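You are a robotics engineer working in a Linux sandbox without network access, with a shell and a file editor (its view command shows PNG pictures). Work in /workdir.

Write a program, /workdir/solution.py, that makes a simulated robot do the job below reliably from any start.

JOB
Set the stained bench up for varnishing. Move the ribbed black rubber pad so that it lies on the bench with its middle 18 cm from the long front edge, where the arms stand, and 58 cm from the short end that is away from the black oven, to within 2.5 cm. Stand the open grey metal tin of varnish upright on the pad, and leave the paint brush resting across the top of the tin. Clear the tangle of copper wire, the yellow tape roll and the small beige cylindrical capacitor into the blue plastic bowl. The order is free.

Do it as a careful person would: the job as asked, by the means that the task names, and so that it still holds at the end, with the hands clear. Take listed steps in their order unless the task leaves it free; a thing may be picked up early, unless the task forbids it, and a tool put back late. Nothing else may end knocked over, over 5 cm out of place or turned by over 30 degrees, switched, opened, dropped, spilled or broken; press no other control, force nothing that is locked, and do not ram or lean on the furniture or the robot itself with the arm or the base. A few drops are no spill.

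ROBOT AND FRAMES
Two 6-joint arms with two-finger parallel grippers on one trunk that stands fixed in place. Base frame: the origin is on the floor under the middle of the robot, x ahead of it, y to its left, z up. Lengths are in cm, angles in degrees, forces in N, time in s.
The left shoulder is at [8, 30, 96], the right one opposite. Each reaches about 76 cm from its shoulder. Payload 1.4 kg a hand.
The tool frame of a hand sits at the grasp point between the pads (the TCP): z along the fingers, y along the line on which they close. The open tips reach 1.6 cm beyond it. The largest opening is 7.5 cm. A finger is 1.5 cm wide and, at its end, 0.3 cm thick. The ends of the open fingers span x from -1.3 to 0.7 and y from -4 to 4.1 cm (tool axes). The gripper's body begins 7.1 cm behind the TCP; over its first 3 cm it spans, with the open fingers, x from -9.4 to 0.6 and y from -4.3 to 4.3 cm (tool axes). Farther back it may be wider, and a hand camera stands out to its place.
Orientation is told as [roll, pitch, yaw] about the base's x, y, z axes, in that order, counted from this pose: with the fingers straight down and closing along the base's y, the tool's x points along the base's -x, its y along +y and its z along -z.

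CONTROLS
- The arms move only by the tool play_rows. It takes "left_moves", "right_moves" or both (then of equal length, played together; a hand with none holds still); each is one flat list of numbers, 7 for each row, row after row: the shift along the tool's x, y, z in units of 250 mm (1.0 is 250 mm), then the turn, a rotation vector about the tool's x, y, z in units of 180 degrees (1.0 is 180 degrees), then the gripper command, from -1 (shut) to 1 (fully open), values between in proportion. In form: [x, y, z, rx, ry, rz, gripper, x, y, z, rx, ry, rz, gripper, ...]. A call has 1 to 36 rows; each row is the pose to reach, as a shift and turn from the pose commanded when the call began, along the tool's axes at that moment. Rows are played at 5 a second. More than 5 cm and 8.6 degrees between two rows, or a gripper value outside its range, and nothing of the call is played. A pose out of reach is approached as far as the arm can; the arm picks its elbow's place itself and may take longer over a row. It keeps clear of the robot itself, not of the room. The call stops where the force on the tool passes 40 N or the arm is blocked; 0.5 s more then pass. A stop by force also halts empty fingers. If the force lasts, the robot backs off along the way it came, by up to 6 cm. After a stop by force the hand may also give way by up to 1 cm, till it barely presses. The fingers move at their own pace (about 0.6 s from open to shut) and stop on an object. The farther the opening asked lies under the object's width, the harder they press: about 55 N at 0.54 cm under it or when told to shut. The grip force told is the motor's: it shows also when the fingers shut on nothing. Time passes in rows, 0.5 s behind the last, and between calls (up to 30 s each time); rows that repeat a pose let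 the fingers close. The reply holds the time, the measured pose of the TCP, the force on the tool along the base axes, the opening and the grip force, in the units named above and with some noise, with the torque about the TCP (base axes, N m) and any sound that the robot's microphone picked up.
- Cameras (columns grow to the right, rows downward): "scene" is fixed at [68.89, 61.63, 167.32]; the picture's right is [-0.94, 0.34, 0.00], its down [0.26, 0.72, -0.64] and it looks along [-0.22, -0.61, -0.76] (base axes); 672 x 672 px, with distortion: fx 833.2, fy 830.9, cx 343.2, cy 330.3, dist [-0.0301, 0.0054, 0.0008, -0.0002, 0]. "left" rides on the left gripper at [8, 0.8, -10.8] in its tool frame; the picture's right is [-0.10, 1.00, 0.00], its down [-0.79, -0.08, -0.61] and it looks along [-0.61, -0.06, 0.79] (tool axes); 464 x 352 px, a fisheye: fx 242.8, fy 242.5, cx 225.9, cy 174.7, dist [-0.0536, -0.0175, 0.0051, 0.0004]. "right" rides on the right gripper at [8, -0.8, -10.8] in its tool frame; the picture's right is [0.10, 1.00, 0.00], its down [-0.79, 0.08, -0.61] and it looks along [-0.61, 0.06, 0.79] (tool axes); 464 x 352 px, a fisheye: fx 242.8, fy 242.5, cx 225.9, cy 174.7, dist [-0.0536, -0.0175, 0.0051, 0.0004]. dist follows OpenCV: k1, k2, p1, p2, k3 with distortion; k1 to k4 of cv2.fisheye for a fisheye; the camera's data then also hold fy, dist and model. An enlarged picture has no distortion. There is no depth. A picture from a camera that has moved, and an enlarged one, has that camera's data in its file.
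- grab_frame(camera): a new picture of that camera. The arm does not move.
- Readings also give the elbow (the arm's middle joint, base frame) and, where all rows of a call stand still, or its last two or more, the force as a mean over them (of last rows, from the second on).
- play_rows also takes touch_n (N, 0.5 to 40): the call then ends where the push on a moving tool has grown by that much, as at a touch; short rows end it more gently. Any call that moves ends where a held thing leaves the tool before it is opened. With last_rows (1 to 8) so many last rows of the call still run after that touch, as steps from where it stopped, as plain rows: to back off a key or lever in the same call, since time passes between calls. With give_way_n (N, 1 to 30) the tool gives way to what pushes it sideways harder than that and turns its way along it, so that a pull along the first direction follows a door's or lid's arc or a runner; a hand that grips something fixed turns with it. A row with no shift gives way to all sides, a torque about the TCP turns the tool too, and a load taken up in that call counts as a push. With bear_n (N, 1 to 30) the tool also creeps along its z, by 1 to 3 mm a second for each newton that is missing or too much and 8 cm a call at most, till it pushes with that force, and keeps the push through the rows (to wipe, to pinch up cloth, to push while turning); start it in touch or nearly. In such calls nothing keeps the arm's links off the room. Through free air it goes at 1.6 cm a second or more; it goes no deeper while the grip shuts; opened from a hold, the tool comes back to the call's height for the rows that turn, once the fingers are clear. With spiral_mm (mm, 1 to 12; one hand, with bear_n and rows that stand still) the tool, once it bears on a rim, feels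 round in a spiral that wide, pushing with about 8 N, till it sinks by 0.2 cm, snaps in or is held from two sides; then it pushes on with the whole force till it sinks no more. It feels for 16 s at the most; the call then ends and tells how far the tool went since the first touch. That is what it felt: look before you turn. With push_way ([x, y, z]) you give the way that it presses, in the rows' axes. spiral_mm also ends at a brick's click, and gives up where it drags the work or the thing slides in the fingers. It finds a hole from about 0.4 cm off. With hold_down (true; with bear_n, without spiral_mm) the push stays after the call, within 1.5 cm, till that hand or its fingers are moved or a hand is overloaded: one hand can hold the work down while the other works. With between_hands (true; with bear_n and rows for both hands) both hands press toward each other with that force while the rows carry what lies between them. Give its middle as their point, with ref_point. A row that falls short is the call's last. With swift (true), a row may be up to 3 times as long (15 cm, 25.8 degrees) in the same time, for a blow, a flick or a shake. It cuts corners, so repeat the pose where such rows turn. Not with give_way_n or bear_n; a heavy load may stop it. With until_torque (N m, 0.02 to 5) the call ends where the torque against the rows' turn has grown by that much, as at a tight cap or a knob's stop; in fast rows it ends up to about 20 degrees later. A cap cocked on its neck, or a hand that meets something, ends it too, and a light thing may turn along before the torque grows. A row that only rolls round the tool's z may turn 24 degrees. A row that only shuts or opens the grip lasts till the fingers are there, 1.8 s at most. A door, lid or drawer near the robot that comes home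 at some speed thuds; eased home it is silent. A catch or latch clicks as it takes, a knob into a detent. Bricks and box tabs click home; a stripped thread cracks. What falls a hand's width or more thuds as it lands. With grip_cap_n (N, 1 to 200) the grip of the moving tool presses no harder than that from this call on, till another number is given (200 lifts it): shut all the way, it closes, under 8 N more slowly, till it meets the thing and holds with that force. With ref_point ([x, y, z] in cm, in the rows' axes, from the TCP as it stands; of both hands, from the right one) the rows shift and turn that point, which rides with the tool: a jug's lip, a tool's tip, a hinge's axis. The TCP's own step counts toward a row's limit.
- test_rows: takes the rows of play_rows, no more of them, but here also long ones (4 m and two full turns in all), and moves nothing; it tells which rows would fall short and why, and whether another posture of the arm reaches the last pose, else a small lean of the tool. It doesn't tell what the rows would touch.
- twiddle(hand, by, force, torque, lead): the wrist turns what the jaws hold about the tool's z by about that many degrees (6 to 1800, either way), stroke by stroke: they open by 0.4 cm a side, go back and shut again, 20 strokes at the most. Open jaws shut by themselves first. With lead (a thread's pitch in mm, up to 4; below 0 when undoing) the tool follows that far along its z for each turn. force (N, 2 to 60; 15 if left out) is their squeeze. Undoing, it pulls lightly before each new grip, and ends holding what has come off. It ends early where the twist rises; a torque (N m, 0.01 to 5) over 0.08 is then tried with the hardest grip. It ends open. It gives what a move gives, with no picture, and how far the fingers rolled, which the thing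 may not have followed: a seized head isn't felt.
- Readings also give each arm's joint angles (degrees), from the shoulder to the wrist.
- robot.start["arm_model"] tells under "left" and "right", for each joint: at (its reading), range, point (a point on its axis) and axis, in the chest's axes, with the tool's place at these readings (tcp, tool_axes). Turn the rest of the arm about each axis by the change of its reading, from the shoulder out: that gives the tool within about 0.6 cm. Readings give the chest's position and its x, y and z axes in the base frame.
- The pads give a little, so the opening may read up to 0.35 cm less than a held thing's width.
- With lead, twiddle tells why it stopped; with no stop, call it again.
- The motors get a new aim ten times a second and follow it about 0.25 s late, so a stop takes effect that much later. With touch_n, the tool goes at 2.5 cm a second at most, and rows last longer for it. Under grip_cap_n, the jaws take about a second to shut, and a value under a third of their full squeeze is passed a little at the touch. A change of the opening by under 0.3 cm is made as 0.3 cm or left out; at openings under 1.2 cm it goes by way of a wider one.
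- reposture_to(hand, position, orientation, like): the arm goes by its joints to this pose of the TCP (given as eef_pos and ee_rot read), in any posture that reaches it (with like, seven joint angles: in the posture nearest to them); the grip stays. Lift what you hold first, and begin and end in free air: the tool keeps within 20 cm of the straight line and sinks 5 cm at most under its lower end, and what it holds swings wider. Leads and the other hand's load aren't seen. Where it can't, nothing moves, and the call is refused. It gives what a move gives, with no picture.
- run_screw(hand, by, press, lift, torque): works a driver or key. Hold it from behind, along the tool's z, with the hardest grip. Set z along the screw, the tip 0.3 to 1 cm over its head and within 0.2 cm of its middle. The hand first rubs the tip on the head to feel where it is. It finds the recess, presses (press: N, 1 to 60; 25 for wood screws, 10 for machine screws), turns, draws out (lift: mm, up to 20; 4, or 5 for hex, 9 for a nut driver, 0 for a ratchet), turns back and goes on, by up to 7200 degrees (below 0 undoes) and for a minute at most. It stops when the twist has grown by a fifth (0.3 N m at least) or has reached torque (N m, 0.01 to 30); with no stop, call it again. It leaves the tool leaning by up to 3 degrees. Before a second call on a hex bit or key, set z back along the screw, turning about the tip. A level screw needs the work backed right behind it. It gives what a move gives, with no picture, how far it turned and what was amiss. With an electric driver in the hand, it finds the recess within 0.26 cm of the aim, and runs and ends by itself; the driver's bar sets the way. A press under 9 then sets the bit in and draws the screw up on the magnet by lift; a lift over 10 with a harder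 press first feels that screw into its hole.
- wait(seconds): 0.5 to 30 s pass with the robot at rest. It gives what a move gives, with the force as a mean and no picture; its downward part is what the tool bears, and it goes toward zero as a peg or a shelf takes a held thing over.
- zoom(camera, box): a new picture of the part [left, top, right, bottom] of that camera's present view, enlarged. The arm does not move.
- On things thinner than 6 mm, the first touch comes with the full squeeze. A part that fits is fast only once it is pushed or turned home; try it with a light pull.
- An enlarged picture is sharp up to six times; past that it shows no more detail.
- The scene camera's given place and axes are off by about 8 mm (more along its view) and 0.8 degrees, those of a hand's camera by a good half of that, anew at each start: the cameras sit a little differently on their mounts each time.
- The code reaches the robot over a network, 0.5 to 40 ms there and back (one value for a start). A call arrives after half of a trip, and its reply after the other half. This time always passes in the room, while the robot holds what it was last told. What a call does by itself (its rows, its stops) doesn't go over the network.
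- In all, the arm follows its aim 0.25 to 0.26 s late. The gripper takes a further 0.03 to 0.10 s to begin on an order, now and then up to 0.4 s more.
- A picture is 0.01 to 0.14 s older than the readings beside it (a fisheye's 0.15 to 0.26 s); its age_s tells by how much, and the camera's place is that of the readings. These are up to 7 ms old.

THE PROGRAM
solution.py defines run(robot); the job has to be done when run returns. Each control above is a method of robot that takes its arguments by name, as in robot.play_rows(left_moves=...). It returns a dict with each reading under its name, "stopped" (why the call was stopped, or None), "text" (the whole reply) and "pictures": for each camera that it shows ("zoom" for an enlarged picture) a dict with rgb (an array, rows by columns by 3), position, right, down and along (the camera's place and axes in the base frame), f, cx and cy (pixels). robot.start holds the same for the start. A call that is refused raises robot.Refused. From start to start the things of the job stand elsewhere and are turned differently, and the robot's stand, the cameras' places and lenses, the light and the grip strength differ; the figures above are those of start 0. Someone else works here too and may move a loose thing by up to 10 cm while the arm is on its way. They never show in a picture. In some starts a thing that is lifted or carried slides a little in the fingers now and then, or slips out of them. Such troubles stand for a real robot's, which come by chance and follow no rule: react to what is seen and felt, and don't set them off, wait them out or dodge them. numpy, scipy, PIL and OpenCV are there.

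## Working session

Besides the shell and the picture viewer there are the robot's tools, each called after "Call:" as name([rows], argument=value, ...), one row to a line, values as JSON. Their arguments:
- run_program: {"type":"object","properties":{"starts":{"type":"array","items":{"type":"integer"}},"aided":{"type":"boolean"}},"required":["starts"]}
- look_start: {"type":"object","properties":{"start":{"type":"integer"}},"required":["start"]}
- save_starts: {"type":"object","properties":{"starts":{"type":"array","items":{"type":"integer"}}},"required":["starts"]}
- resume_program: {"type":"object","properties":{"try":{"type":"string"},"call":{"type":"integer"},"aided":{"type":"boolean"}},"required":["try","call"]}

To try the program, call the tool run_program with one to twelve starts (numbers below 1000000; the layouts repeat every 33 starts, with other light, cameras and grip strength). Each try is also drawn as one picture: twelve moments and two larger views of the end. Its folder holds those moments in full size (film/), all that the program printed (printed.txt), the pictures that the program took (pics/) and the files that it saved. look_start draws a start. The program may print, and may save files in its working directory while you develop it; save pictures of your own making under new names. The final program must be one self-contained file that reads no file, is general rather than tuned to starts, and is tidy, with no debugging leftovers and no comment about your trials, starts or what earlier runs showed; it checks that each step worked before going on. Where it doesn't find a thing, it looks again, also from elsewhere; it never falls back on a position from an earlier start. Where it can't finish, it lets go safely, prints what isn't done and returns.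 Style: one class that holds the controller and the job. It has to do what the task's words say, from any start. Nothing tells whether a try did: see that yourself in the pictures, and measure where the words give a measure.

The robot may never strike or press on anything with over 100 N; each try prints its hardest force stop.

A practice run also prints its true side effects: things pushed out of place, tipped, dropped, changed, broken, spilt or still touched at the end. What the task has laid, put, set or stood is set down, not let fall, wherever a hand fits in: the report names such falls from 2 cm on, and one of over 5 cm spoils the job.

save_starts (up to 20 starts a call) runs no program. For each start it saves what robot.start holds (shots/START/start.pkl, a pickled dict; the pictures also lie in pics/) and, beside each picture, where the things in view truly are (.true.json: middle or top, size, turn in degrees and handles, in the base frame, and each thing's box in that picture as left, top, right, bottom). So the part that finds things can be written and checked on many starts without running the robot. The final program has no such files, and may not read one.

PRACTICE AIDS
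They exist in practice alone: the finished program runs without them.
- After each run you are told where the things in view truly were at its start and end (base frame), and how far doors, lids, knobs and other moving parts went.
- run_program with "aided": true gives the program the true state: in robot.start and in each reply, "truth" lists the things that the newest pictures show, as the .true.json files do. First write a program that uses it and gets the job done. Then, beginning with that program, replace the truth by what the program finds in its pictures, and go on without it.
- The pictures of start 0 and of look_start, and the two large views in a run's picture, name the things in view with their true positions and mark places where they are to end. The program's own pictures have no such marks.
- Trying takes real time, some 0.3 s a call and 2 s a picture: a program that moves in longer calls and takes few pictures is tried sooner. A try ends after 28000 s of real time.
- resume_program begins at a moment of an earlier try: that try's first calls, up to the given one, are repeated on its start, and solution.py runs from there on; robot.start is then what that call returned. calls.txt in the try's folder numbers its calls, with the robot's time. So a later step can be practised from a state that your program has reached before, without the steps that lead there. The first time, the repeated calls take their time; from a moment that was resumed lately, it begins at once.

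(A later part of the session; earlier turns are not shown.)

```bash
cd /workdir && sed -n 150,330p runs/024_start32/out.txt | cut -c1-160 | grep -v "settle" | head -130; sed -n 255,283p src/c_work.py
```

```text
#231 search brush 0.15 brush [38.5 38.8 90. ] 6.8s
goal err [ 0.65 -2.1   0.  ] length 94.5
   bowl [ 0.2  -0.23  0.  ] 
   tape cleared
   tin [-0.08 -0.84  0.  ] 
   pad [-0.04 -0.4   0.  ] 180
   brush [-0.21 -0.81  0.  ] 360
   wad cleared
   capacitor cleared
#231 PLAN pad bench ()  0.1s
#231 PLAN pad bench ('brush',)  0.1s
#231 PLAN pad bench ('tin',)  0.1s
#231 PLAN pad bench ()  0.1s
#231 PLAN pad bench ()  0.1s
#231 PLAN pad bench ()  0.1s
#231 STROKE ('pad',) 3.9 (array([0., 0.]), 'lean 40 spare 5.1')
#235 look left cam [ 52.   8. 106.] 34/34  err [-0.65  0.34  1.55] [-3.27 -2.86  0.82]
#235 track pad None -0.09 terr [-0.04 -0.4   0.  ]
#235 Setback: the pad is not where it was
#238 INSPECT
#248 search pad 0.30 pad [62.07 13.6  90.  ] 0.5s
#248 search brush 0.13 brush [38.48 38.82 90.  ] 1.4s
#251 look left cam [ 42.  51. 121.] 57/57  err [-0.31 -0.38 -0.1 ] [-3.45 -5.4   1.76]
#251 search pad 0.30 pad [62.06 13.6  90.  ] 0.9s
#251 search brush 0.13 brush [38.48 38.82 90.  ] 2.7s
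#254 look left cam [ 45.  21. 121.] 114/117  err [-0.86 -0.66 -0.29] [-5.42 -2.68  1.74]
#254 search pad 0.26 pad [62.07 13.6  90.  ] 1.3s
#254 search brush 0.11 brush [38.49 38.82 90.  ] 3.7s
#257 look left cam [ 43.  32. 117.] 118/121  err [-0.66 -0.92 -0.41] [-4.59 -4.19  1.78]
#257 search pad 0.26 pad [62.06 13.6  90.  ] 1.9s
#257 search brush 0.11 brush [38.51 38.8  90.  ] 5.4s
#260 look left cam [ 44.  35. 117.] 44/44  err [-0.51 -0.3   1.1 ] [-4.05 -2.96  0.76]
#260 search pad 0.22 pad [62.07 13.59 90.  ] 2.2s
#260 search brush 0.11 brush [38.5 38.8 90. ] 6.8s
goal err [ 0.65 -2.1   0.  ] length 94.5
   bowl [ 0.21 -0.22  0.  ] 
   tape cleared
   tin [-0.07 -0.85  0.  ] 
   pad [-0.02 -0.42  0.  ] 0
   brush [-0.19 -0.79  0.  ] 360
   wad cleared
   capacitor cleared
#260 PLAN pad bench ()  0.1s
#260 PLAN pad bench ('brush',)  0.1s
#260 PLAN pad bench ('tin',)  0.1s
#260 PLAN pad bench ()  0.1s
#260 PLAN pad bench ()  0.1s
#260 PLAN pad bench ()  0.1s
#260 STROKE ('pad',) 4.5 (array([-0.,  0.]), 'lean 40 spare 4.8')
#264 look left cam [ 52.   8. 106.] 37/37  err [-0.62  0.31  1.54] [-3.35 -2.92  0.91]
#264 track pad 0.16 0.05 terr [-0.15 -0.34  0.  ]
#271 look left cam [ 49.   9. 104.] 37/38  err [-0.51  0.05  1.62] [-3.44 -2.64  1.1 ]
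#271 track pad None -0.35 terr [-0.11 -0.16  0.  ]
#271 STROKE ('pad',) 3.6 (array([-0.93,  0.37]), 'lean 40 spare 5.2')
#275 look left cam [ 52.   8. 106.] 32/33  err [-0.69  0.16  1.58] [-3.43 -2.89  0.78]
#275 track pad None -0.14 terr [-0.11 -0.16  0.  ]
#275 Setback: the pad is not where it was
#278 INSPECT
#288 search pad 0.30 pad [61.13 13.76 90.  ] 0.5s
#288 search brush 0.16 brush [38.48 38.77 90.  ] 1.4s
#291 look left cam [ 39.  22. 125.] 68/68  err [-0.22  0.8   1.2 ] [-2.35 -2.97  1.74]
#291 search pad 0.26 pad [61.12 13.74 90.  ] 1.0s
#294 look left cam [ 46.  22. 120.] 112/115  err [-0.02  0.64  1.22] [-2.34 -3.17  2.19]
#294 search pad 0.23 pad [61.12 13.75 90.  ] 1.4s
#294 search brush 0.15 brush [38.48 38.79 90.  ] 4.0s
#297 look left cam [ 48.  26. 117.] 106/109  err [-0.07 -0.07  1.27] [-2.45 -4.28  1.61]
#297 search pad 0.23 pad [61.13 13.75 90.  ] 1.6s
#297 search brush 0.13 brush [38.49 38.81 90.  ] 4.9s
#300 look left cam [ 38.  44. 123.] 58/59  err [-0.63 -0.51  0.25] [-3.61 -5.29 -0.33]
#300 search pad 0.23 pad [61.13 13.75 90.  ] 2.0s
#300 search brush 0.13 brush [38.49 38.81 90.  ] 6.1s
goal err [ 0.65 -2.1   0.  ] length 94.5
   bowl [ 0.18 -0.23  0.  ] 
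   tape cleared
   tin [-0.08 -0.84  0.  ] 
   pad [ 0.03 -0.35  0.  ] 181
   brush [-0.23 -0.82  0.  ] 360
   wad cleared
   capacitor cleared
#300 PLAN pad bench ()  0.1s
#300 PLAN pad bench ('brush',)  0.1s
#300 PLAN pad bench ('tin',)  0.1s
#300 PLAN pad bench ()  0.1s
#300 PLAN pad bench ()  0.1s
#300 PLAN pad bench ()  0.1s
#300 STROKE ('pad',) 4.6 (array([-1.39,  0.56]), 'lean 40 spare 4.8')
#304 look left cam [ 50.  11. 107.] 50/54  err [-0.53  0.31  1.51] [-3.19 -2.95  1.02]
#304 track pad 0.21 0.09 terr [-0.12 -0.37  0.  ]
#312 look left cam [ 45.  11. 105.] 78/84  err [-0.45  0.12  1.62] [-3.28 -2.72  0.99]
#312 track pad None -0.34 terr [-0.38 -0.29  0.  ]
#312 STROKE ('pad',) 3.8 (array([ 1.39, -0.58]), 'lean 40 spare 5.7')
#316 look left cam [ 51.   8. 106.] 37/39  err [-0.64  0.29  1.55] [-3.35 -2.88  0.81]
#316 track pad None -0.22 terr [-0.38 -0.29  0.  ]
#316 Setback: the pad is not where it was
#319 INSPECT
#329 search pad 0.31 pad [60.42 13.92 90.  ] 0.4s
#332 look left cam [ 43.  35. 120.] 113/117  err [-0.66 -0.73 -0.07] [-4.61 -4.43  1.47]
#332 search pad 0.24 pad [60.43 13.92 90.  ] 0.9s
#332 search brush 0.10 brush [38.47 38.74 90.  ] 2.7s
#335 look left cam [ 40.  46. 128.] 37/39  err [-0.44 -0.53  0.18] [-3.64 -5.27 -0.4 ]
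#335 search pad 0.24 pad [60.43 13.92 90.  ] 1.2s
#335 search brush 0.09 brush [38.47 38.75 90.  ] 3.6s
#338 look left cam [ 40.  17. 120.] 108/110  err [-0.98 -0.77 -0.33] [-5.53 -1.7   2.25]
#338 search pad 0.20 pad [60.42 13.9  90.  ] 1.6s
#338 search brush 0.09 brush [38.48 38.75 90.  ] 5.0s
#341 look left cam [ 46.  32. 114.] 60/61  err [-0.44 -0.43  1.05] [-4.31 -2.7   0.97]
#341 search pad 0.18 pad [60.42 13.89 90.  ] 2.1s
#341 search brush 0.09 brush [38.48 38.75 90.  ] 6.4s
goal err [ 0.65 -2.1   0.  ] length 94.5
   bowl [ 0.12 -0.12  0.  ] 
   tape cleared
   tin [-0.08 -0.85  0.  ] 
   pad [ 0.03 -0.41  0.  ] 359
   brush [-0.22 -0.85  0.  ] 360
   wad cleared
   capacitor cleared
#341 PLAN pad bench ()  0.1s
#341 PLAN pad bench ('brush',)  0.1s
#341 PLAN pad bench ('tin',)  0.1s
#341 PLAN pad bench ()  0.1s
#341 PLAN pad bench ()  0.2s
#341 PLAN pad bench ()  0.1s
#341 STROKE ('pad',) 4.4 (array([-0.93,  0.37]), 'lean 40 spare 5.5')
#345 look left cam [ 51.   9. 106.] 38/39  err [-0.63  0.27  1.56] [-3.42 -2.97  0.86]
#345 track pad 0.20 -0.05 terr [-0.12 -0.38  0.  ]
#352 look left cam [ 48.   9. 105.] 45/46  err [-0.49  0.06  1.58] [-3.33 -2.81  0.94]
#352 track pad None -0.33 terr [-0.58 -0.1   0.  ]
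#352 STROKE ('pad',) 3.5 (array([ 1.85, -0.76]), 'lean 40 spare 9.5')
#356 look left cam [ 48.   9. 105.] 47/48  err [-0.58 -0.12  1.65] [-3.48 -2.69  0.74]
#356 track pad None -0.33 terr [-0.58 -0.1   0.  ]
    def put(self, site):
        """Carries the held thing to a site, sets it down there and draws the hand back."""
        side, name, shape, _ = self.held
        on = site["on"] if site["on"] != "bench" else None
        for _ in range(4):
            cost, place = self.best_place(side, name, shape, self.held[3], self.width(side), site)
            if not np.isfinite(cost):
                raise RuntimeError(f"no room to set the {name} down")
            before = self.things[on][1] if on else np.eye(4)
            self.travel(side, backed(place @ inverse(self.held[3]), site["back"], site["steep"]))
            views = [self.hand_look(side), self.scene_look(around(place[:3, 3], 16))]
            slid = self.check_hold(views[0] if name not in SCRAP else None)
            hidden = name == "tin"
            if self.unchanged(views, None if hidden else on, place[:3, 3]) and slid < 2:
                break
            if hidden and on and "pad" in self.undone():
                raise RuntimeError("the pad has been moved")
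        else:
            raise RuntimeError(f"the place for the {name} keeps changing")
        place = shift(self.things[on][1][:3, 3] - before[:3, 3]) @ place if on else place
        tool = place @ inverse(self.held[3])
        if on == "bowl":
            self.move(side, backed(tool, 8), 0.4)
            self.move(side, backed(tool, 2), 0.3)
            self.move(side, tool, 0.3, rounds=3)
        else:
            self.move(side, backed(tool, 1.2, 12), 0.2)
            self.move(side, shift(0, 0, -0.35) @ tool, 0.2, pace=0.4, rounds=3)
        self.check_hold()
```

```bash
cd /workdir && cat src/b_job.py | sed -n 290,577p
```

```text
            span = np.clip(np.ptp(pixels, axis=0).max(), tiles * size / 5, size) // tiles
            corner = np.clip((pixels.min(0) + pixels.max(0) - span * tiles) / 2, 0, size - span * tiles) // 1
            boxes = [np.r_[at, at + span].astype(int).tolist() for at in corner + span * grid(*[range(tiles)] * 2)]
        parts = [make_view(self.robot.zoom(camera="scene", box=box)["pictures"]["zoom"]) for box in boxes]
        if len(parts) == 1:
            view = parts[0]
        else:
            view = make_view(self.robot.grab_frame(camera="scene")["pictures"]["scene"])
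            view = pieced_together(view, parts, corner, size / span, size * tiles) if parts else view
        return self.prepare(dict(view, pose=self.scene_pose))

    def hand_look(self, side):
        """A picture from a hand, placed on the map; that also tells where the hand truly is."""
        self.state = self.robot.wait(seconds=0.5)
        view = make_view(self.robot.grab_frame(camera=side)["pictures"][side])
        view = self.prepare(dict(view, pose=self.hand(side) @ self.mount[side], side=side, reading=self.reading(side)))
        self.register(view, side)
        if "links" not in view:
            self.register_by_things(view, side)
        return view

    def make_map(self, view):
        """Keeps the pattern of the bare bench top from a scene view."""
        view = self.among(view)
        wood = cv2.resize(likeness(view["colours"][::4, ::4], PAINT_INDEX["wood"]), view["free"].shape[::-1])
        bare = (view["free"] == np.inf) & (cv2.blur(wood, (151, 151)) > 0.2)
        self.map = dict(view, pattern=blur(pattern(view), 1.0), bare=bare.astype(np.uint8))

    def matches(self, view, reach):
        """Spots of the map, and the pixels near their expected ones at which a hand's view shows them."""
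        ground = on_bench(view["pose"], view["rays"])
        pixels = project(self.map, ground).astype(np.float32)
        expected = cv2.remap(self.map["pattern"], cv2.resize(pixels, None, fx=2, fy=2), None, cv2.INTER_LINEAR)
        expected = cv2.resize(expected, None, fx=0.5, fy=0.5, interpolation=cv2.INTER_AREA)
        free = view["free"] == np.inf
        valid = free & (cv2.remap(self.map["bare"], pixels, None, cv2.INTER_NEAREST) > 0) & self.on_top(ground, 0.5)
        valid &= view["rays"] @ view["pose"][2, :3] < -0.2
        spots, found = patch_matches(band_pass(expected, valid, 0.9, 5), band_pass(pattern(view), free, 0.9, 5),
                                     valid, reach)
        return ground[spots[:, 1], spots[:, 0]], found

    def register(self, view, side):
        """Finds the hand's true pose from the bench's pattern in its view. Without a good match the old error stays."""
        known = side in self.located
        tool, step = self.hand(side), np.zeros(6)
        slack = np.repeat([0.5, 1.2 * DEG] if known else [1.5, 5 * DEG], 3)
        trial = self.among(view)

        def misses(step):
            return project(dict(view, pose=nudge(tool, step) @ self.mount[side]), points) - pixels

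        for reach in (24, 8, 4) if known else (45, 10, 4):
            trial["pose"] = nudge(tool, step) @ self.mount[side]
            points, pixels = self.matches(trial, reach)
            if len(points) < 10:
                return
            if reach > 10:
                errors = misses(step)
                agree = np.array([norm(errors - e) < 4 + 0.15 * reach for e in errors])
                points, pixels = (array[agree[agree.sum(1).argmax()]] for array in (points, pixels))
            step = least_squares(lambda x: np.r_[misses(x).ravel() / 0.7, x / slack], step, x_scale=slack,
                                 loss="cauchy", f_scale=4 if reach > 10 else 1.2).x
        good = norm(misses(step)) < 1.2
        view["fit"] = good.sum(), len(good)
        if good.sum() >= max(12, 0.4 * len(good)):
            self.error[side] = between(self.reading(side), nudge(tool, step))
            self.located.add(side)
            view["pose"] = self.hand(side) @ self.mount[side]
            view["links"] = unit(apply(inverse(self.map["pose"]), points[good])), pixels[good]

    def register_by_things(self, view, side):
        """Where a view shows too little of the bench top: corrects the hand's place by the plainest large thing."""
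        fits = [(0.1, np.zeros(6))]
        for name, (shape, pose) in self.things.items():
            if name not in SCRAP and norm((pose - self.hand(side))[:3, 3]) < 25:
                found, rating = refine(shape, pose, [self.among(view, name)], [0.6] * 3 + [0] * 3, self.rng, 0.005)
                fits.append((rating - SHAPES[shape]["sure"], between(found, pose)))
        self.error[side] = self.error[side] + max(fits, key=lambda fit: fit[0])[1]
        view["pose"] = self.hand(side) @ self.mount[side]

    def vantages(self, side, points, distance, steep):
        """Tool poses from which the hand's camera sees the points well, the best first: from about that distance, and
        looking down on them with the sine steep or more."""
        aim = points.mean(0) - arm_base(side)
        middle = np.r_[np.arctan2(aim[1], aim[0]), np.array([20, 75, 60, 0, 0]) * DEG]
        q = middle + self.rng.uniform(-1, 1, (30000, 6)) * np.array([45, 35, 45, 25, 45, 110]) * DEG
        poses = nudge(forward(side, q)[0], self.error[side])
        cameras = poses @ self.mount[side]
        keep = (self.joints(side, poses)[1] > 1.5) & (poses[:, 2, 3] > TOP + 12)
        keep &= self.on_top(cameras[:, :3, 3], 7 if self.located else 14)
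        q, poses, cameras = q[keep], poses[keep], cameras[keep]
        local = apply(inverse(cameras), points)
        across, down = np.moveaxis(local[..., :2] / norm(local)[..., None], -1, 0)
        inside = np.minimum(0.72 - np.hypot(across, down), np.minimum(down + 0.58, 0.12 * np.abs(across) - down))
        sine = (cameras[:, None, 2, 3] - points[:, 2]) / norm(local)
        sharp = np.minimum(distance / norm(local), 1) * np.minimum(sine / steep, 1) ** (1 + 3 * (steep > 0.9))
        worth = np.mean(np.clip(inside / 0.08 + 0.3, 0, 1) * sharp * (local[..., 2] > 0), 1)
        worth -= 0.02 * norm(q - self.joints(side, self.hand(side))[0])
        best = poses[np.argsort(-worth)[:300]]
        return best[self.clearance(side, best, OPEN) > 4] if len(best) else best

    def look_at(self, side, points, distance=34, steep=0.75):
        """Takes a hand to where it sees the points, and looks; None if it has no such place."""
        for pose in self.vantages(side, points, distance, steep)[:8]:
            if self.best_route(side, pose) is not None:
                self.travel(side, pose)
                return self.hand_look(side)
        return None

    # ------------------------------------------------------------------------------------------------------- the bench

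    def fit_bench(self, views):
        """Finds the front edge, the oven and the free end in the views. Tells whether the free end was seen."""
        wood, dark, border, normals, behind = (np.concatenate(c) for c in zip(*map(top_outline, views)))
        facing = np.sum(border * normals, 1) < 0
        front = straight_edge(border[facing], normals[facing], np.pi, 60 * DEG)
        if len(front) < 40:
            raise RuntimeError("the bench's front edge is not in view")
        inward = line_normal(front)
        inner = straight_edge(border[facing & behind], normals[facing & behind], np.arctan2(*-inward[::-1]), 5 * DEG)
        sharp = len(inner) > 100
        front, inward = (inner, line_normal(inner)) if sharp else (front, inward)
        axes = np.array([inward, [-inward[1], inward[0]]])
        edge = np.array([np.median(front @ inward), 0])
        wood, dark = wood @ axes.T - edge, dark @ axes.T - edge
        strips = [wood[np.abs(wood[:, 0] - depth) < 1, 1] for depth in range(24, 56, 2)]
        ends = np.array([(strip.min(), strip.max()) for strip in strips if len(strip)]).reshape(-1, 2)
        if not len(ends):
            raise RuntimeError("the bench's top is not in view")
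        ends = np.percentile(ends[:, 0], 25), np.percentile(ends[:, 1], 75)
        if self.map is None:
            dark = dark[np.abs(dark[:, 0] - 40) < 16, 1]
            self.way = -1 if np.sum(np.abs(dark - ends[0] + 8) < 8) >= np.sum(np.abs(dark - ends[1] - 8) < 8) else 1
        oven, free_end = ends[::-self.way]
        outward, depth = -self.way * axes[1], border @ inward - edge[0]
        way = np.arctan2(outward[1], outward[0])
        usable = behind & (depth > 2) & (depth < 58) & (border @ outward > -self.way * free_end - 4)
        end = straight_edge(border[usable], normals[usable], way, 1.5 * DEG)
        if len(end) > 60:
            free_end = np.median(end[end @ inward <= np.percentile(end @ inward, 60)] @ axes[1])
        self.measured = len(end) > 60 and 0.7 < abs(oven - free_end) / FREE_LENGTH < 1.1
        self.bench = shift(*(np.array([edge[0], free_end]) @ axes), TOP) @ spin(2, np.arctan2(inward[1], inward[0]))
        self.length = FREE_LENGTH if self.measured else abs(oven - free_end)
        return sharp and self.measured

    def goal(self):
        return self.patch([GOAL_DEPTH], [GOAL_ALONG])[0]

    def fit_mount(self, view):
        """Sets the camera's place on the hand by where its picture shows the open fingertips."""
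        side = view["side"]
        bare = dict(view, free=np.full_like(view["free"], np.inf))
        pose, rating = refine("fingers", view["pose"] @ inverse(self.mount[side]), [bare],
                              [0.3] * 3 + [0.4 * DEG] * 3, self.rng, 0.01)
        return rating, inverse(pose) @ view["pose"]

    def adjust(self, views):
        """Corrects the places of the scene camera and of the hand views together, so that all of them agree."""
        views = [view for view in views if "links" in view]
        slack = np.repeat([[1.0, 0.7 * DEG]] + [[0.7, 3 * DEG]] * 2 + [[0.4, 0.8 * DEG]] * len(views), 3, axis=1)
        given = self.cameras["scene"]["pose"]

        def poses(x):
            steps = x.reshape(-1, 6) * slack
            errors = [steps[1 + list(SIDES).index(view["side"])] + step for view, step in zip(views, steps[3:])]
            return nudge(given, steps[0]), errors, [nudge(view["reading"], error) @ self.mount[view["side"]]
                                                    for view, error in zip(views, errors)]

        def misses(x):
            scene, _, cameras = poses(x)
            return np.concatenate([x] + [(project(dict(view, pose=camera), on_bench(scene, view["links"][0]))
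                                          - view["links"][1]).ravel() for view, camera in zip(views, cameras)])

        self.scene_pose, errors, cameras = poses(least_squares(misses, np.zeros(slack.size)).x)
        self.map["pose"] = self.scene_pose
        for view, error, camera in zip(views, errors, cameras):
            view["pose"], self.error[view["side"]] = camera, error

    def survey(self):
        """Measures the bench and the cameras, and finds the things."""
        for side in SIDES:
            self.park(side)
        scene = self.scene_look()
        self.fit_bench([scene])
        self.fit_bench([self.prepare(scene)])
        scene = self.scene_look(self.bench_points(4), 3)
        self.find_all([scene])
        self.make_map(scene)
        views, measured = [], 0
        near, far = sorted(SIDES, key=lambda side: SIDES[side] * self.way)

        def look(side, depths, lengths):
            view = self.look_at(side, self.patch(depths, lengths))
            views.extend([view] if view and "links" in view else [])
            return self.fit_bench([scene] + views)

        look(near, [0, 10, 20, 30, 40], np.arange(-60, -15, 10) + self.length)
        for attempt in range(5):
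            measured += look(near, [0, 10, 20, 30], [-5, 5, 15, 25, 35])
            if measured > 1:
                break
        look(near, [0, 10, 20, 30, 40], [35, 45, 55, 65, 75])
        look(far, [0, 10, 20, 30], [45, 55, 65, 75, 85])
        look(far, [0, 10, 20, 30], [55, 65, 75, 85])
        for side in SIDES:
            fits = [self.fit_mount(view) for view in views if view["side"] == side]
            steps = [between(self.mount[side], mount) for rating, mount in fits if rating > SHAPES["fingers"]["sure"]]
            self.mount[side] = nudge(self.mount[side], np.median(steps, axis=0) if steps else np.zeros(6))
        self.adjust(views)
        scene["pose"] = self.scene_pose
        if not self.fit_bench([scene] + views):
            raise RuntimeError("the bench's edges could not be measured")
        self.find_all([scene] + views)
        self.make_map(scene)

    # ------------------------------------------------------------------------------------------------------ the things

    def resting(self, name, poses):
        """The poses, each raised to the height of what would carry the thing there."""
        poses = poses.copy()
        poses[:, 2, 3] = TOP
        middles = (poses @ balance(name))[:, :3, 3]
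        for carrier, reach, height in (("pad", -0.5, PAD_HEIGHT), ("tin", 0, TIN_HEIGHT)):
            if carrier in self.things and name not in ("bowl", "pad", carrier) and (carrier == "pad" or name == "brush"):
                shape, pose = self.things[carrier]
                level = middles + (pose[2, 3] + 0.7 - TOP) * UP
                poses[distance_to(shape, pose, level) < reach, 2, 3] = pose[2, 3] + height
        return poses

    def fit(self, name, shape, pose, views, scatter):
        """The best resting pose of a shape near the given one, and how far its score lies above a sure one."""
        turn = scatter / SHAPES[shape]["size"] * bool(SHAPES[shape]["turns"])
        needed = 0.25 if name == "pad" and self.load_on(name) else 0.6
        pose, rating = refine(shape, pose, views, [scatter, scatter, 0, 0, 0, turn], self.rng, needed=needed)
        return pose, rating - SHAPES[shape]["sure"]

    def search(self, name, views, centre=None, radius=None):
        """Looks for a thing all over the bench, or round a centre. Gives (margin, shape, pose) of the best fit."""
        found = [(-1, None, None)]
        for shape in THINGS[name]:
            step, turns, size = (SHAPES[shape][key] for key in ("step", "turns", "size"))
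            points = self.bench_points(step, 10)
            keep = np.min([norm(points - arm_base(side)) for side in SIDES], axis=0) < 88
            keep &= (self.from_furniture(points) > 0.3 * size) & (self.from_oven(points)[:, 0] > -3)
            keep &= centre is None or norm((points - centre)[:, :2]) < radius
            for other, (other_shape, pose) in self.things.items():
                if other != name and other != "pad" and (name, other) not in (("pad", "tin"), ("brush", "tin")):
                    keep &= distance_to(other_shape, pose, points + 0.7 * UP) > 0
            angles = np.linspace(0, turns * DEG, 1 + int(turns * DEG * size / step / 1.5), endpoint=False)
            poses = self.resting(name, (shift(points[keep])[:, None] @ spin(2, angles)).reshape(-1, 4, 4))
            for stride, count in ((7, 3000), (1, 300)):
                poses = poses[np.argsort(-score(shape, poses, views, 0.7 * step, stride))[:count]]
            for _ in range(4):
                if len(poses):
                    pose, margin = self.fit(name, shape, poses[0], views, 0.7 * step)
                    found.append((margin, shape, pose))
                    poses = poses[norm((poses - poses[0])[:, :3, :2].reshape(-1, 6)) * size
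                                  + norm((poses - poses[0])[:, :3, 3]) > 3]
        return max(found, key=lambda candidate: self.credit(name, *candidate))

    def doubted(self, name, pose):
        return any(other == name and norm(place - pose[:3, 3]) < 2.5 for other, place in self.refuted)

    def credit(self, name, margin, shape, pose):
        """A fit's margin; next to nothing of it counts where a close look has not borne the fit out."""
        return 0.02 * margin if margin > 0 and self.doubted(name, pose) else margin

    def find_all(self, views):
        """Finds each thing that is not in the bowl: plainly at its known place, or else anywhere on the bench."""
        for name in THINGS:
            if name not in self.cleared:
                among = [self.among(view, name) for view in views]
                best = -1, None, None
                if name in self.things:
                    shape, pose = self.things[name]
                    found, margin = self.fit(name, shape, self.resting(name, pose[None])[0], among, 0.8)
                    hidden = margin < 0.05 and self.load_on(name)
                    best = (0.1, shape, pose) if hidden else (margin, shape, found)
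                if self.credit(name, *best) < PLAIN:
                    rival = self.search(name, among)
                    far = best[0] > 0 and rival[0] > 0 and norm((rival[2] - best[2])[:3, 3]) > 12
                    lead = 0 if best[0] > 0 and self.doubted(name, best[2]) else 0.1 if far else 0.02
                    best = rival if self.credit(name, *rival) > self.credit(name, *best) + lead else best
                self.things.pop(name, None)
                if best[0] > 0:
                    self.things[name] = best[1:]
        for name, (shape, pose) in self.things.items():
            self.things[name] = shape, self.resting(name, pose[None])[0]
```

```bash
cd /workdir && cat dev/rep.py | head -80; cat dev/t18.py | head -60; ls runs/024_start32 runs/024_start32/pics | head -40
```

```text
"""offline replay of a logged try: pictures in order, moves skipped"""
import sys;sys.path.insert(0,'/workdir/dev')
import sol,pickle,tr,dbg,numpy as np,cv2
from sol import *
np.set_printoptions(precision=2, suppress=True, linewidth=200)
class Rob:
    Refused=Exception
    def __init__(s,d):
        s.all=pickle.load(open(d+'/log.pkl','rb'));s.i=0;s.start=s.all[0][2];s.state=s.start;s.truth=tr.poses(s.start.get('truth',[]))
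        for n,k,r in s.all[:45]:
            for a,b in tr.poses(r.get('truth',[])).items(): s.truth.setdefault(a,b)
    @property
    def log(s): return s.all[:s.i+1]
    def skip(s):
        while s.i+1<len(s.all) and s.all[s.i+1][0] in('play_rows','wait'): s.i+=1;s.state=s.all[s.i][2]
        return s.state
    def wait(s,**k): return s.skip()
    def pic(s,**k):
        s.skip();s.i+=1;n,k,r=s.all[s.i];s.truth.update(tr.poses(r.get('truth',[])));return r
    grab_frame=zoom=pic
    def peek(s):
        s.skip();return s.all[s.i+1][1].get('camera') if s.i+1<len(s.all) else None
D=dbg.wrap(vars(sol))
class Rep(D):
    quiet=False
    def park(s,side): s.state=s.robot.skip()
    def look_at(s,side,*a,**k):
        if s.robot.peek()!=side: return None
        return s.hand_look(side)
    def find_all(s,views,names=THINGS):
        s.views=views
        if s.use_truth:
            for n in names: s.things[n]=(n,s.robot.truth[n])
            for n in names: s.things[n]=(n,s.fit(n,n,s.things[n][1],[s.among(v,n) for v in views],1.2)[0])
        else: super().find_all(views)
def job(d,use_truth=True):
    J=Rep(Rob(d));J.use_truth=use_truth;return J
def rgb(v):
    c=v['colours'];L,a,b=c[...,0],c[...,1],c[...,2];g=L-(a-b)/3
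    return np.clip(np.exp(np.stack([g+a,g,g-b],-1))*[200,180,160]-8,0,255).astype(np.uint8)
def crop(v,shape,pose,size=330,draw=True,pad=1.25):
    rows=SHAPES[shape]['marks'];P=apply(pose,rows[:,:3]);px=project(v,P)
    c=(px.min(0)+px.max(0))/2;h=np.ptp(px,axis=0).max()/2*pad+4;k=size/2/h
    M=np.array([[k,0,size/2-k*c[0]],[0,k,size/2-k*c[1]]])
    if 'rgb' not in v['cache']: v['cache']['rgb']=rgb(v)
    im=cv2.warpAffine(v['cache']['rgb'],M,(size,size),flags=cv2.INTER_CUBIC)
    eye=apply(inverse(pose),v['pose'][None,:3,3])[0]
    f=np.sum((eye-rows[:,:3])*rows[:,6:9],1)>0;o=np.sum((eye-rows[:,:3])*rows[:,9:12],1)>0
    act=(f!=o)|(f&(rows[:,13]==1))|(rows[:,13]==2)
    free=sample(v['free'],px,cv2.INTER_NEAREST)>norm(P-v['pose'][:3,3])
    if draw:
        for p,fr in zip(px[act]@M[:,:2].T+M[:,2],free[act]): cv2.circle(im,(int(p[0]*4),int(p[1]*4)),5,(0,255,0) if fr else (255,0,0),-1,cv2.LINE_AA,2)
        a,b=evidence(shape,pose[None],v,.14)
        cv2.putText(im,'%.2f/%.2f'%(a[0]/max(b[0],1e-3),b[0]),(3,16),0,.55,(255,255,0),1,cv2.LINE_AA)
    return im
def sheet(ims,cols,path='/workdir/dev/a.png'):
    ims=list(ims);ims+=[0*ims[0]]*(-len(ims)%cols)
    cv2.imwrite(path,np.vstack([np.hstack(ims[j:j+cols]) for j in range(0,len(ims),cols)])[...,::-1])
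import sys,re;sys.path.insert(0,'/workdir/dev')
from rep import *
import io,contextlib
def view_at(J,d,i):
    """hand view of log call i, placed with the error that the try printed"""
    L=J.robot.all;side=L[i][1]['camera'];J.state=next(L[k][2] for k in range(i,-1,-1) if L[k][0] in('wait','play_rows'))
    l=[l for l in open(d+'/out.txt') if l.startswith('#%d look'%i)][0];e=np.array([float(x) for x in re.findall(r'-?\d+\.\d*',l.split('err')[1])])
    J.error[side]=e*np.repeat([1,DEG],3)
    v=make_view(L[i][2]['pictures'][side]);return J.prepare(dict(v,pose=J.hand(side)@J.mount[side],side=side))
def truth_at(J,i):
    T={}
    for n,k,r in J.robot.all[:i+1]: T.update(tr.poses(r.get('truth',[])))
    return T
def load(d):
    J=job(d)
    with contextlib.redirect_stdout(io.StringIO()): J.survey()
    return J
if __name__=='__main__':
    d=sys.argv[1];J=load(d);ims=[]
    for a in sys.argv[2:]:
        i,name=a.split(':');i=int(i);T=truth_at(J,i);J.things={n:(n,T[n]) for n in THINGS};v=view_at(J,d,i)
        P=shift(-.25,0.05,0)@T[name];v=J.among(v,name);ims.append(crop(v,name,P,330,pad=1.4))
        Q,r=refine(name,P,[v],[0.5,.5,.5,1.5*DEG,3*DEG,1.5*DEG],J.rng,.003);ims.append(crop(v,name,Q,330,pad=1.4));print(a,between(P,Q)[:3],r)
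    sheet(ims,4)
runs/024_start32:
calls.txt
film
film.png
log.pkl
out.txt
pics
printed.txt
solution.py

runs/024_start32/pics:
000_left.json
000_left.png
000_right.json
000_right.png
000_scene.json
000_scene.png
004_scene.json
004_scene.png
005_zoom.json
005_zoom.png
006_zoom.json
006_zoom.png
007_zoom.json
007_zoom.png
008_zoom.json
008_zoom.png
009_zoom.json
009_zoom.png
010_zoom.json
010_zoom.png
011_zoom.json
011_zoom.png
012_zoom.json
012_zoom.png
013_zoom.json
013_zoom.png
014_scene.json
014_scene.png
018_left.json
```

```bash
cd /workdir && sed -n 1,330p src/a_head.py
```

```text
"""Sets the stained bench up for varnishing.

The scene camera's picture of the bench top serves as a map. Every hand picture is matched to that map, which tells
where the hand truly is. Things are found by fitting their outlines to the pictures. Grips, places and routes are
chosen from many candidates by reach and clearance. Lengths are in cm, angles in radians, poses are 4 x 4 matrices.
"""
import contextlib
import functools
import itertools

import cv2
import numpy as np
from scipy.optimize import least_squares
from scipy.spatial.transform import Rotation

TOP = 90.0  # height of the bench top
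GOAL_DEPTH, GOAL_ALONG = 18.0, 58.0
BENCH_DEPTH, FREE_LENGTH = 65.0, 94.5  # the free part of the top, from its end to the oven
# Boxes as (middle, half size), from where the plane of the oven's side meets the bench's front edge.
OVEN, OVEN_HANDLE = np.array([(43, 25, 0), (24, 25, 48)]), np.array([(16, 25, 44), (3, 25, 4)])
SCRAP = ("tape", "wad", "capacitor")
SUPPORT = {"tape": "bowl", "wad": "bowl", "capacitor": "bowl", "pad": "bench", "tin": "pad", "brush": "tin"}
LATER = {"tape": 4, "capacitor": 7, "pad": 10}  # the cost of doing a thing before the flattest scrap
BLOCKED = 1000  # added to the cost of a pose in which the hand comes too near to something
PLAIN, FAINT = 0.15, 0.06  # how far above a sure score a fit is plain, and how far below it will do at a known place
PATIENCE, STEP_LIMIT = 6, 60  # how many setbacks a thing may have, and how many steps the whole job
HOVER, NEAR = 7.0, 3.5  # how far back from a grip the hand stops to look
SLIDE = {"tin": 0.9, "pad": 1.8, "brush": 1.5}  # the least slide in the fingers that a hand's picture shows reliably
DRAW_PRESS, STROKE = 2.7, 4.8  # how far below a thing's top the soft arm is sent to stroke it, and how far along
STROKE_OPENING = 4.2  # the lower finger then stands out nearly as far as the gripper's body
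PACE = {"tin": 1.2, "pad": 2.0, "brush": 2.0}  # cm a row
SQUEEZE = {"wad": 14, "tape": 25, "capacitor": 25}  # N; the other things get the full grip
SIDES = {"left": 1, "right": -1}
DEG = np.pi / 180


# ---------------------------------------------------------------------------------------------------------- geometry

def shift(x, y=None, z=None):
    """Translations, from vectors or from their three components."""
    p = np.asarray(x, float) if y is None else np.stack(np.broadcast_arrays(x, y, z), -1)
    T = np.broadcast_to(np.eye(4), p.shape[:-1] + (4, 4)).copy()
    T[..., :3, 3] = p
    return T


def spin(axis, angle):
    """Rotations about the x (0), y (1) or z (2) axis."""
    T = shift(np.zeros(np.shape(angle) + (3,)))
    i, j = (axis + 1) % 3, (axis + 2) % 3
    T[..., i, i] = T[..., j, j] = np.cos(angle)
    T[..., j, i], T[..., i, j] = np.sin(angle), -np.sin(angle)
    return T


def nudge(T, step):
    """T shifted by step[:3] and turned about its own origin by the rotation vector step[3:], in outer axes."""
    step = np.asarray(step, float)
    turn = Rotation.from_rotvec(step[..., 3:].reshape(-1, 3)).as_matrix().reshape(step.shape[:-1] + (3, 3))
    out = shift(T[..., :3, 3] + step[..., :3])
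    out[..., :3, :3] = turn @ T[..., :3, :3]
    return out


def between(A, B):
    """The step that nudges A to B."""
    turn = B[..., :3, :3] @ np.swapaxes(A[..., :3, :3], -1, -2)
    vector = Rotation.from_matrix(turn.reshape(-1, 3, 3)).as_rotvec().reshape(turn.shape[:-1])
    return np.concatenate([B[..., :3, 3] - A[..., :3, 3], vector], -1)


def apply(T, points):
    return points @ np.swapaxes(T[..., :3, :3], -1, -2) + T[..., None, :3, 3]


def norm(v):
    return np.sqrt(np.einsum("...i,...i", v, v))


def unit(v):
    return v / (norm(v)[..., None] + 1e-9)


def grid(*axes):
    """All combinations of the given values, one per row."""
    return np.stack(np.meshgrid(*axes, indexing="ij"), -1).reshape(-1, len(axes)).astype(float)


def around(point, radius):
    """Points on the bench top and a hand's width above it, round a point."""
    return np.r_[point[:2], TOP] + grid([-radius, 0, radius], [-radius, 0, radius], [0, 9])


def along(corners, spacing):
    """Evenly spread points on a polyline, and its direction at each."""
    corners = np.asarray(corners, float)
    steps = np.diff(corners, axis=0)
    length = np.r_[0, np.cumsum(norm(steps))]
    count = max(1, round(length[-1] / spacing))
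    at = (np.arange(count) + 0.5) * length[-1] / count
    i = np.searchsorted(length, at) - 1
    return corners[i] + unit(steps)[i] * (at - length[i])[:, None], unit(steps)[i]


def box_distance(points, middle, half):
    out = np.abs(points - np.float32(middle)) - np.float32(half)
    return norm(np.maximum(out, 0)) + np.minimum(out.max(-1), 0)


def heading(T):
    return np.arctan2(T[1, 0], T[0, 0])


def tilt(T):
    return np.arccos(np.clip(T[..., 2, 2], -1, 1))


inverse = np.linalg.inv
UP = np.array([0.0, 0.0, 1.0])
CUBE = grid(*[[-1, 0, 1]] * 3)


# ----------------------------------------------------------------------------------------------------------- the arms

UPPER_ARM, FOREARM, WRIST, ELBOW_ZERO = 26.4, 25.23, 7.36, 13.76 * DEG
WRIST_TO_TCP = np.array([4.44, 0, 16.67])
JOINT_LOW = np.array([-145, -88, 2, -88, -88, -118]) * DEG
JOINT_HIGH = np.array([145, 118, 175, 88, 88, 118]) * DEG
FOLDED = np.array([-30, 105, 75]) * DEG  # shoulder, elbow and wrist with the hand high and drawn in
OPEN = 7.5
TRIM_LIMIT = np.repeat([2.5, 6 * DEG], 3)
LINK_RADIUS = 4.0
LINK_POINTS = np.array([(0, 1, 0, 0), (0, 0.75, 0.25, 0), (0, 0.5, 0.5, 0), (0, 0.25, 0.75, 0), (0, 0, 1, 0), (0, 0, 0, 1)])


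def arm_base(side):
    return np.array([6.0, 30.0 * SIDES[side], 96.0])


def forward(side, q):
    """The tool's pose at the joint angles q, and the places of shoulder, elbow and both wrist joints."""
    swing, shoulder, elbow, pitch, yaw, roll = np.moveaxis(q, -1, 0)
    lean = np.stack([0 * swing, shoulder, shoulder + elbow - ELBOW_ZERO, shoulder + elbow + pitch], -1)
    links = np.array([0, UPPER_ARM, FOREARM, WRIST])
    out, up = 2 + np.cumsum(links * np.sin(lean), -1), np.cumsum(links * np.cos(lean), -1)
    places = arm_base(side) + np.stack([out * np.cos(swing)[..., None], out * np.sin(swing)[..., None], up], -1)
    turn = spin(2, swing) @ spin(1, lean[..., 3]) @ spin(0, yaw) @ spin(2, roll)
    return shift(places[..., 3, :]) @ turn @ shift(WRIST_TO_TCP), places


def solve(side, T):
    """The joint angles for a tool pose, and roughly how many cm the arm has to spare there."""
    wrist = T[..., :3, 3] - T[..., :3, :3] @ WRIST_TO_TCP - arm_base(side)
    swing = np.arctan2(wrist[..., 1], wrist[..., 0])
    M = spin(2, -swing) @ T
    lean = (np.arctan2(M[..., 0, 2], M[..., 2, 2]) + np.pi / 4) % (2 * np.pi) - np.pi / 4
    out, up = norm(wrist[..., :2]) - 2 - WRIST * np.sin(lean), wrist[..., 2] - WRIST * np.cos(lean)
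    bend = np.arccos(np.clip((out ** 2 + up ** 2 - UPPER_ARM ** 2 - FOREARM ** 2) / (2 * UPPER_ARM * FOREARM), -1, 1))
    shoulder = np.arctan2(out, up) - np.arctan2(FOREARM * np.sin(bend), UPPER_ARM + FOREARM * np.cos(bend))
    q = np.stack([swing, shoulder, bend + ELBOW_ZERO, lean - shoulder - bend - ELBOW_ZERO,
                  -np.arcsin(np.clip(M[..., 1, 2], -1, 1)), np.arctan2(M[..., 1, 0], M[..., 1, 1])], -1)
    joint_room = np.minimum(q - JOINT_LOW, JOINT_HIGH - q).min(-1) / DEG * 0.3
    return q, np.minimum(joint_room, UPPER_ARM + FOREARM - np.hypot(out, up))


def pointing(turn, lean, roll=0.0):
    """Fingers down, leaning away from the camera about their closing line, which slopes by roll."""
    return spin(2, turn) @ spin(0, roll) @ spin(1, np.pi - np.asarray(lean))


def backed(poses, distance, steep=1):
    """Tool poses drawn back by that distance, between along the fingers and (the more, the steeper) straight up."""
    return shift(distance * unit(steep * UP - poses[..., :3, 2])) @ poses


def hand_parts(opening):
    """Points on both fingers, on the gripper's body and on the camera with its stalk, in tool axes."""
    tip = [(0.6, 0, 1.6), (-0.5, 0, 1.6), (0.6, 0.3, 1.6), (-0.5, 0.3, 1.6)]
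    edges = [[(0.6, 0, 1.6), (0.7, 0, -6.5)],
             [(0.6, 0.3, 1.6), (0.7, 0.7, -0.6), (0.7, 2.4, -5.2), (0.7, 2.4, -7)],
             [(-0.5, 0, 1.6), (-2.3, 0, -0.6), (-5.6, 0, -3.8), (-9.4, 0, -5.2)],
             [(-0.5, 0.3, 1.6), (-2.3, 0.7, -0.6), (-4, 2.4, -5.2), (-9.4, 1.6, -5.4)]]
    finger = np.vstack([tip] + [along(edge, 1.2)[0] for edge in edges]) + [0, opening / 2, 0]
    plate = along([(0.7, 4.5, -7), (0.7, -4.5, -7), (-9.7, -4.5, -7), (-9.7, 4.5, -7), (0.7, 4.5, -7)], 1.4)[0]
    body = np.vstack([plate, grid([-9.7, 0.7], [-4.5, 4.5], [-7, -8.5]), grid([-8, -1.4], [-2.4, 2.4], [-12, -17])])
    stalk = along([(-1, 0, -12.2), (8, 0, -11.8)], 1.5)[0]
    housing = along([(6.8, 0, -11.7), (9.2, 0, -9.9), (11, 0, -12.1), (8.6, 0, -13.9), (6.8, 0, -11.7)], 1.0)[0]
    camera = np.vstack([stalk + [0.4, 0, 0.4]] + [housing + [0, y, 0] for y in (-2.7, 0, 2.7)])
    return finger, finger * [1, -1, 1], body, camera


# --------------------------------------------------------------------------------------------------------- the things

# Colours as ranges of (log brightness, log red/green, log green/blue), relative to the bench's wood.
PAINTS = {
    "wood": ((-0.27, -0.03, -0.04), (0.4, 0.035, 0.03)),
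    "blue": ((-2.2, -1.2, -1.0), (-0.4, -0.12, -0.27)),
    "yellow": ((-1.2, -0.08, 0.3), (0.2, 0.05, 1.5)),
    "black": ((-3.0, -0.12, -0.22), (-0.75, 0.01, 0.0)),
    "bristle": ((-3.0, -0.08, -0.18), (-0.6, 0.08, 0.02)),
    "steel": ((-1.0, -0.12, -0.25), (0.6, 0.02, -0.06)),
    "handle": ((-0.7, 0.03, 0.0), (0.15, 0.15, 0.16)),
    "finger": ((-3.0, -0.25, -0.40), (-0.3, 0.0, 0.0)),
    "tin": ((-1.7, -0.07, -0.15), (0.2, 0.06, 0.10)),
    "beige": ((-1.2, -0.04, -0.01), (0.15, 0.05, 0.12)),
    "shaded beige": ((-1.6, -0.12, -0.12), (0.15, 0.0, 0.1)),
    "copper": ((-1.6, 0.12, 0.0), (0.1, 0.8, 0.5)),
}
PAINT_INDEX = {name: i for i, name in enumerate(PAINTS)}
PAINT_LOW, PAINT_HIGH = np.float32(list(PAINTS.values())).transpose(1, 0, 2)
PAINT_SLACK = np.float32([0.25, 0.05, 0.07])
OUTLINE, CREASE, FACE = 0, 1, 2


def marks(points, tangents, normals, other_normals, paint, kind=OUTLINE):
    """Samples of a model: on an edge between two faces with the given normals, or (FACE) inside its outline."""
    columns = np.broadcast_arrays(points, tangents, normals, other_normals)
    return np.hstack([*columns, np.tile([PAINT_INDEX[paint], kind], (len(points), 1))])


def lathe(profile, facets, paint):
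    """Marks of a round body whose side runs through the (radius, height) pairs, from the bottom up."""
    profile = np.array([(0, profile[0][1])] + profile + [(0, profile[-1][1])], float)
    normals = unit(np.diff(profile, axis=0))[:, ::-1] * [1, -1]
    angles, half = np.arange(facets) * 2 * np.pi / facets, np.pi / facets

    def ring(pair, extra=0.0):
        return np.c_[pair[0] * np.cos(angles + extra), pair[0] * np.sin(angles + extra), np.full(facets, pair[1])]

    last = len(profile) - 2
    rows = [marks(ring(profile[i]), ring((1, 0), np.pi / 2), ring(normals[i - 1]), ring(normals[i]), paint,
                  CREASE if i == last else OUTLINE) for i in range(1, last + 1)]
    for i in range(1, last):
        for point, way in zip(*along(profile[i:i + 2], 2 * half * profile[:, 0].max())):
            rows.append(marks(ring(point), ring(way), ring(normals[i], -half), ring(normals[i], half), paint))
    return np.vstack(rows)


def slab(outline, low, high, paint, spacing=0.9):
    """Marks of a flat body along a part of its outline, which runs anticlockwise."""
    points, ways = along(np.c_[outline, np.zeros(len(outline))], spacing)
    out = np.cross(ways, UP)
    return np.vstack([marks(points + low * UP, ways, -UP, out, paint), marks(points + high * UP, ways, out, UP, paint)])


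def faces(points, paint):
    return marks(points, UP, UP, UP, paint, FACE)


def oval(length, width, turn=0.0):
    angles = np.linspace(0, 2 * np.pi, 25)
    return np.c_[length * np.cos(angles), width * np.sin(angles)] @ spin(2, turn)[:2, :2].T / 2


def both_sides(half):
    """An outline from its first half, by mirroring that in the x axis."""
    return half + [(x, -y) for x, y in reversed(half)]


def finger_marks():
    edge = [(-1.9, 3.75, -0.4), (-1.3, 3.75, 0.45), (-0.4, 3.75, 1.55), (0.55, 3.75, 1.58), (0.6, 3.95, 1.6),
            (0.6, 4.07, 1.4), (0.6, 4.43, -0.6), (0.6, 4.95, -2.0)]
    points, ways = along(edge, 0.15)
    out = unit(points - [0.3, 3.9, 0.2])
    return np.vstack([marks(points * m, ways * m, out * m, np.array([1.0, 0, 0]), "finger", CREASE)
                      for m in ([1, 1, 1], [1, -1, 1])])


def lying(rows, radius, length):
    """The marks of a round body, laid on its side along x."""
    T = shift(-length / 2, 0, radius) @ spin(1, np.pi / 2)
    turned = (rows[:, 3:12].reshape(-1, 3) @ T[:3, :3].T).reshape(-1, 9)
    return np.hstack([apply(T, rows[:, :3]), turned, rows[:, 12:]])


BOWL_SIDE = [(4.1, 0.0), (5.7, 1.5), (6.45, 3.8), (7.4, 7.95)]
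BOWL_INSIDE = [(0, 0.4), (3.8, 0.4), (5.3, 1.9), (6.2, 4.0), (7.15, 8.0)]
PAD_HEIGHT, TIN_HEIGHT, TIN_WALL, BRUSH_BALANCE = 1.4, 7.5, 4.35, 2.2
FLAT = {"pad": PAD_HEIGHT, "brush": 1.6, "tape": 1.8, "wad": 1.0}  # the heights of the shapes that a finger can draw
HANDLE = [(2.2, 2.45), (0, 2.0), (-2, 1.15), (-3, 1.0), (-6, 1.4), (-8, 1.55), (-9.5, 1.4), (-10.5, 0.95), (-11, 0.2)]
PAD_OUTLINE = [(-5.85, 0), (-5.85, -2.2), (-5.6, -2.65), (-5.15, -2.85), (5.15, -2.85), (5.6, -2.65), (5.85, -2.2),
               (5.85, 0)]
TAPE_MARKS = lathe([(1.98, 0), (1.98, 1.75)], 20, "yellow")
CAPACITOR_MARKS = np.vstack([lathe([(1.4, 0), (1.4, 5.35)], 16, "beige"), faces(grid([0], [0], range(1, 5)), "beige")])

# Each shape stands on its own z = 0. Its marks are fitted to pictures; a fit counts from the score "sure" on. "turns"
# is the angle after which it looks the same. Its boxes, drums and shell are what the hand keeps clear of.
SHAPES = {
    "bowl": dict(marks=lathe(BOWL_SIDE, 36, "blue"), turns=0, step=1.2, sure=0.5, shell=np.add(BOWL_INSIDE, [0.1, -0.12])),
    "tin": dict(marks=lathe([(4.47, 0), (4.35, TIN_HEIGHT)], 32, "tin"), turns=0, step=0.7, sure=0.5,
                shell=[(TIN_WALL, 0), (TIN_WALL, TIN_HEIGHT - 0.15)], drums=[(TIN_WALL, 4.0)]),
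    "pad": dict(marks=np.vstack([slab(both_sides(PAD_OUTLINE), 0.4, 0.9, "black"), faces(grid([-4, -2, 0, 2, 4], [-1.5, 1.5], [1]), "black")]),
                turns=180, step=1.0, sure=0.55, boxes=[((0, 0, 0.7), (6, 3, 0.7))]),
    "brush": dict(marks=np.vstack([slab(both_sides(HANDLE), 0.55, 1.1, "handle", 1.3),
                                   slab([(2.2, -2.5), (5.8, -2.5)], 0.4, 1.3, "steel"),
                                   slab([(5.8, 2.5), (2.2, 2.5)], 0.4, 1.3, "steel"),
                                   slab([(5.8, -2.55), (11, -2.55), (11, 2.55), (5.8, 2.55)], 0.3, 1.3, "bristle"),
                                   marks(grid([5.8], range(-2, 3), [1.6]), (0, 1, 0), (-1, 0, 0), UP, "bristle", CREASE),
                                   marks(grid([2.2], range(-2, 3), [1.6]), (0, 1, 0), (-1, 0, 0), UP, "steel", CREASE),
                                   faces(grid([-8, -6, -4, -2, 0], [0], [1]), "handle")]),
                  turns=360, step=1.0, sure=0.48,
                  boxes=[((-6.3, 0, 0.85), (4.7, 1.55, 0.85)), ((4.7, 0, 0.85), (6.3, 2.55, 0.85))]),
    "tape": dict(marks=TAPE_MARKS, turns=0, step=0.5, sure=0.5, drums=[(2.0, 1.8)]),
    "tape on edge": dict(marks=lying(TAPE_MARKS, 2.0, 1.8), turns=180, step=0.5, sure=0.55,
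                         boxes=[((0, 0, 2), (0.9, 2, 2))]),
    "capacitor": dict(marks=CAPACITOR_MARKS, turns=0, step=0.4, sure=0.47, drums=[(1.4, 5.5), (0.7, 6.4)]),
    "capacitor lying": dict(marks=lying(CAPACITOR_MARKS, 1.4, 5.35), turns=180, step=0.5, sure=0.58,
                            boxes=[((0, 0, 1.4), (3.2, 1.4, 1.4))]),
    "wad": dict(marks=slab(oval(2.8, 1.9, -18 * DEG), 0.3, 0.8, "copper", 0.35), turns=180, step=0.5, sure=0.35,
                boxes=[((0, 0, 0.55), (1.6, 1.1, 0.55))]),
    "fingers": dict(marks=finger_marks(), turns=0, step=0.3, sure=0.4),
}
for entry in SHAPES.values():
    entry["marks"] = np.float32(np.random.default_rng(0).permutation(entry["marks"]))
    entry["size"] = norm(entry["marks"][:, :2]).max()
# The shapes that each thing can take, in the order in which the things are looked for.
THINGS = {"bowl": ["bowl"], "tape": ["tape", "tape on edge"], "tin": ["tin"], "pad": ["pad"], "brush": ["brush"],
          "wad": ["wad"], "capacitor": ["capacitor", "capacitor lying"]}


def balance(name):
    """The point of a thing's underside on which it balances, as a pose in its own axes."""
    return shift(BRUSH_BALANCE * (name == "brush"), 0, 0)


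@functools.cache
def skin(shape):
    """Points spread over a shape's surface."""
    points = SHAPES[shape]["marks"][:, :3]
    return points[np.unique(np.round(points / (0.2 * SHAPES[shape]["size"] + 0.5)), axis=0, return_index=True)[1]]
```

```bash
cd /workdir && python3 - <<'E'
from PIL import Image
import glob
fs=sorted(glob.glob('runs/024_start32/pics/*_left.png'))
print([f.split('/')[-1] for f in fs])
ims=[Image.open('runs/024_start32/pics/%s_left.png'%n) for n in ('170','177','203','356') if glob.glob('runs/024_start32/pics/%s_left.png'%n)]
print(len(ims))
E
```

```text
['000_left.png', '018_left.png', '022_left.png', '025_left.png', '029_left.png', '085_left.png', '089_left.png', '104_left.png', '118_left.png', '121_left.png', '136_left.png', '149_left.png', '157_left.png', '162_left.png', '169_left.png', '174_left.png', '181_left.png', '186_left.png', '193_left.png', '198_left.png', '205_left.png', '210_left.png', '217_left.png', '221_left.png', '229_left.png', '233_left.png', '250_left.png', '253_left.png', '256_left.png', '260_left.png', '263_left.png', '268_left.png', '284_left.png', '287_left.png', '291_left.png', '294_left.png', '299_left.png', '306_left.png', '310_left.png', '327_left.png', '330_left.png', '333_left.png', '337_left.png', '341_left.png', '350_left.png', '354_left.png', '370_left.png', '373_left.png', '376_left.png', '380_left.png', '384_left.png', '391_left.png', '396_left.png', '412_left.png', '415_left.png', '418_left.png', '422_left.png']
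0
```

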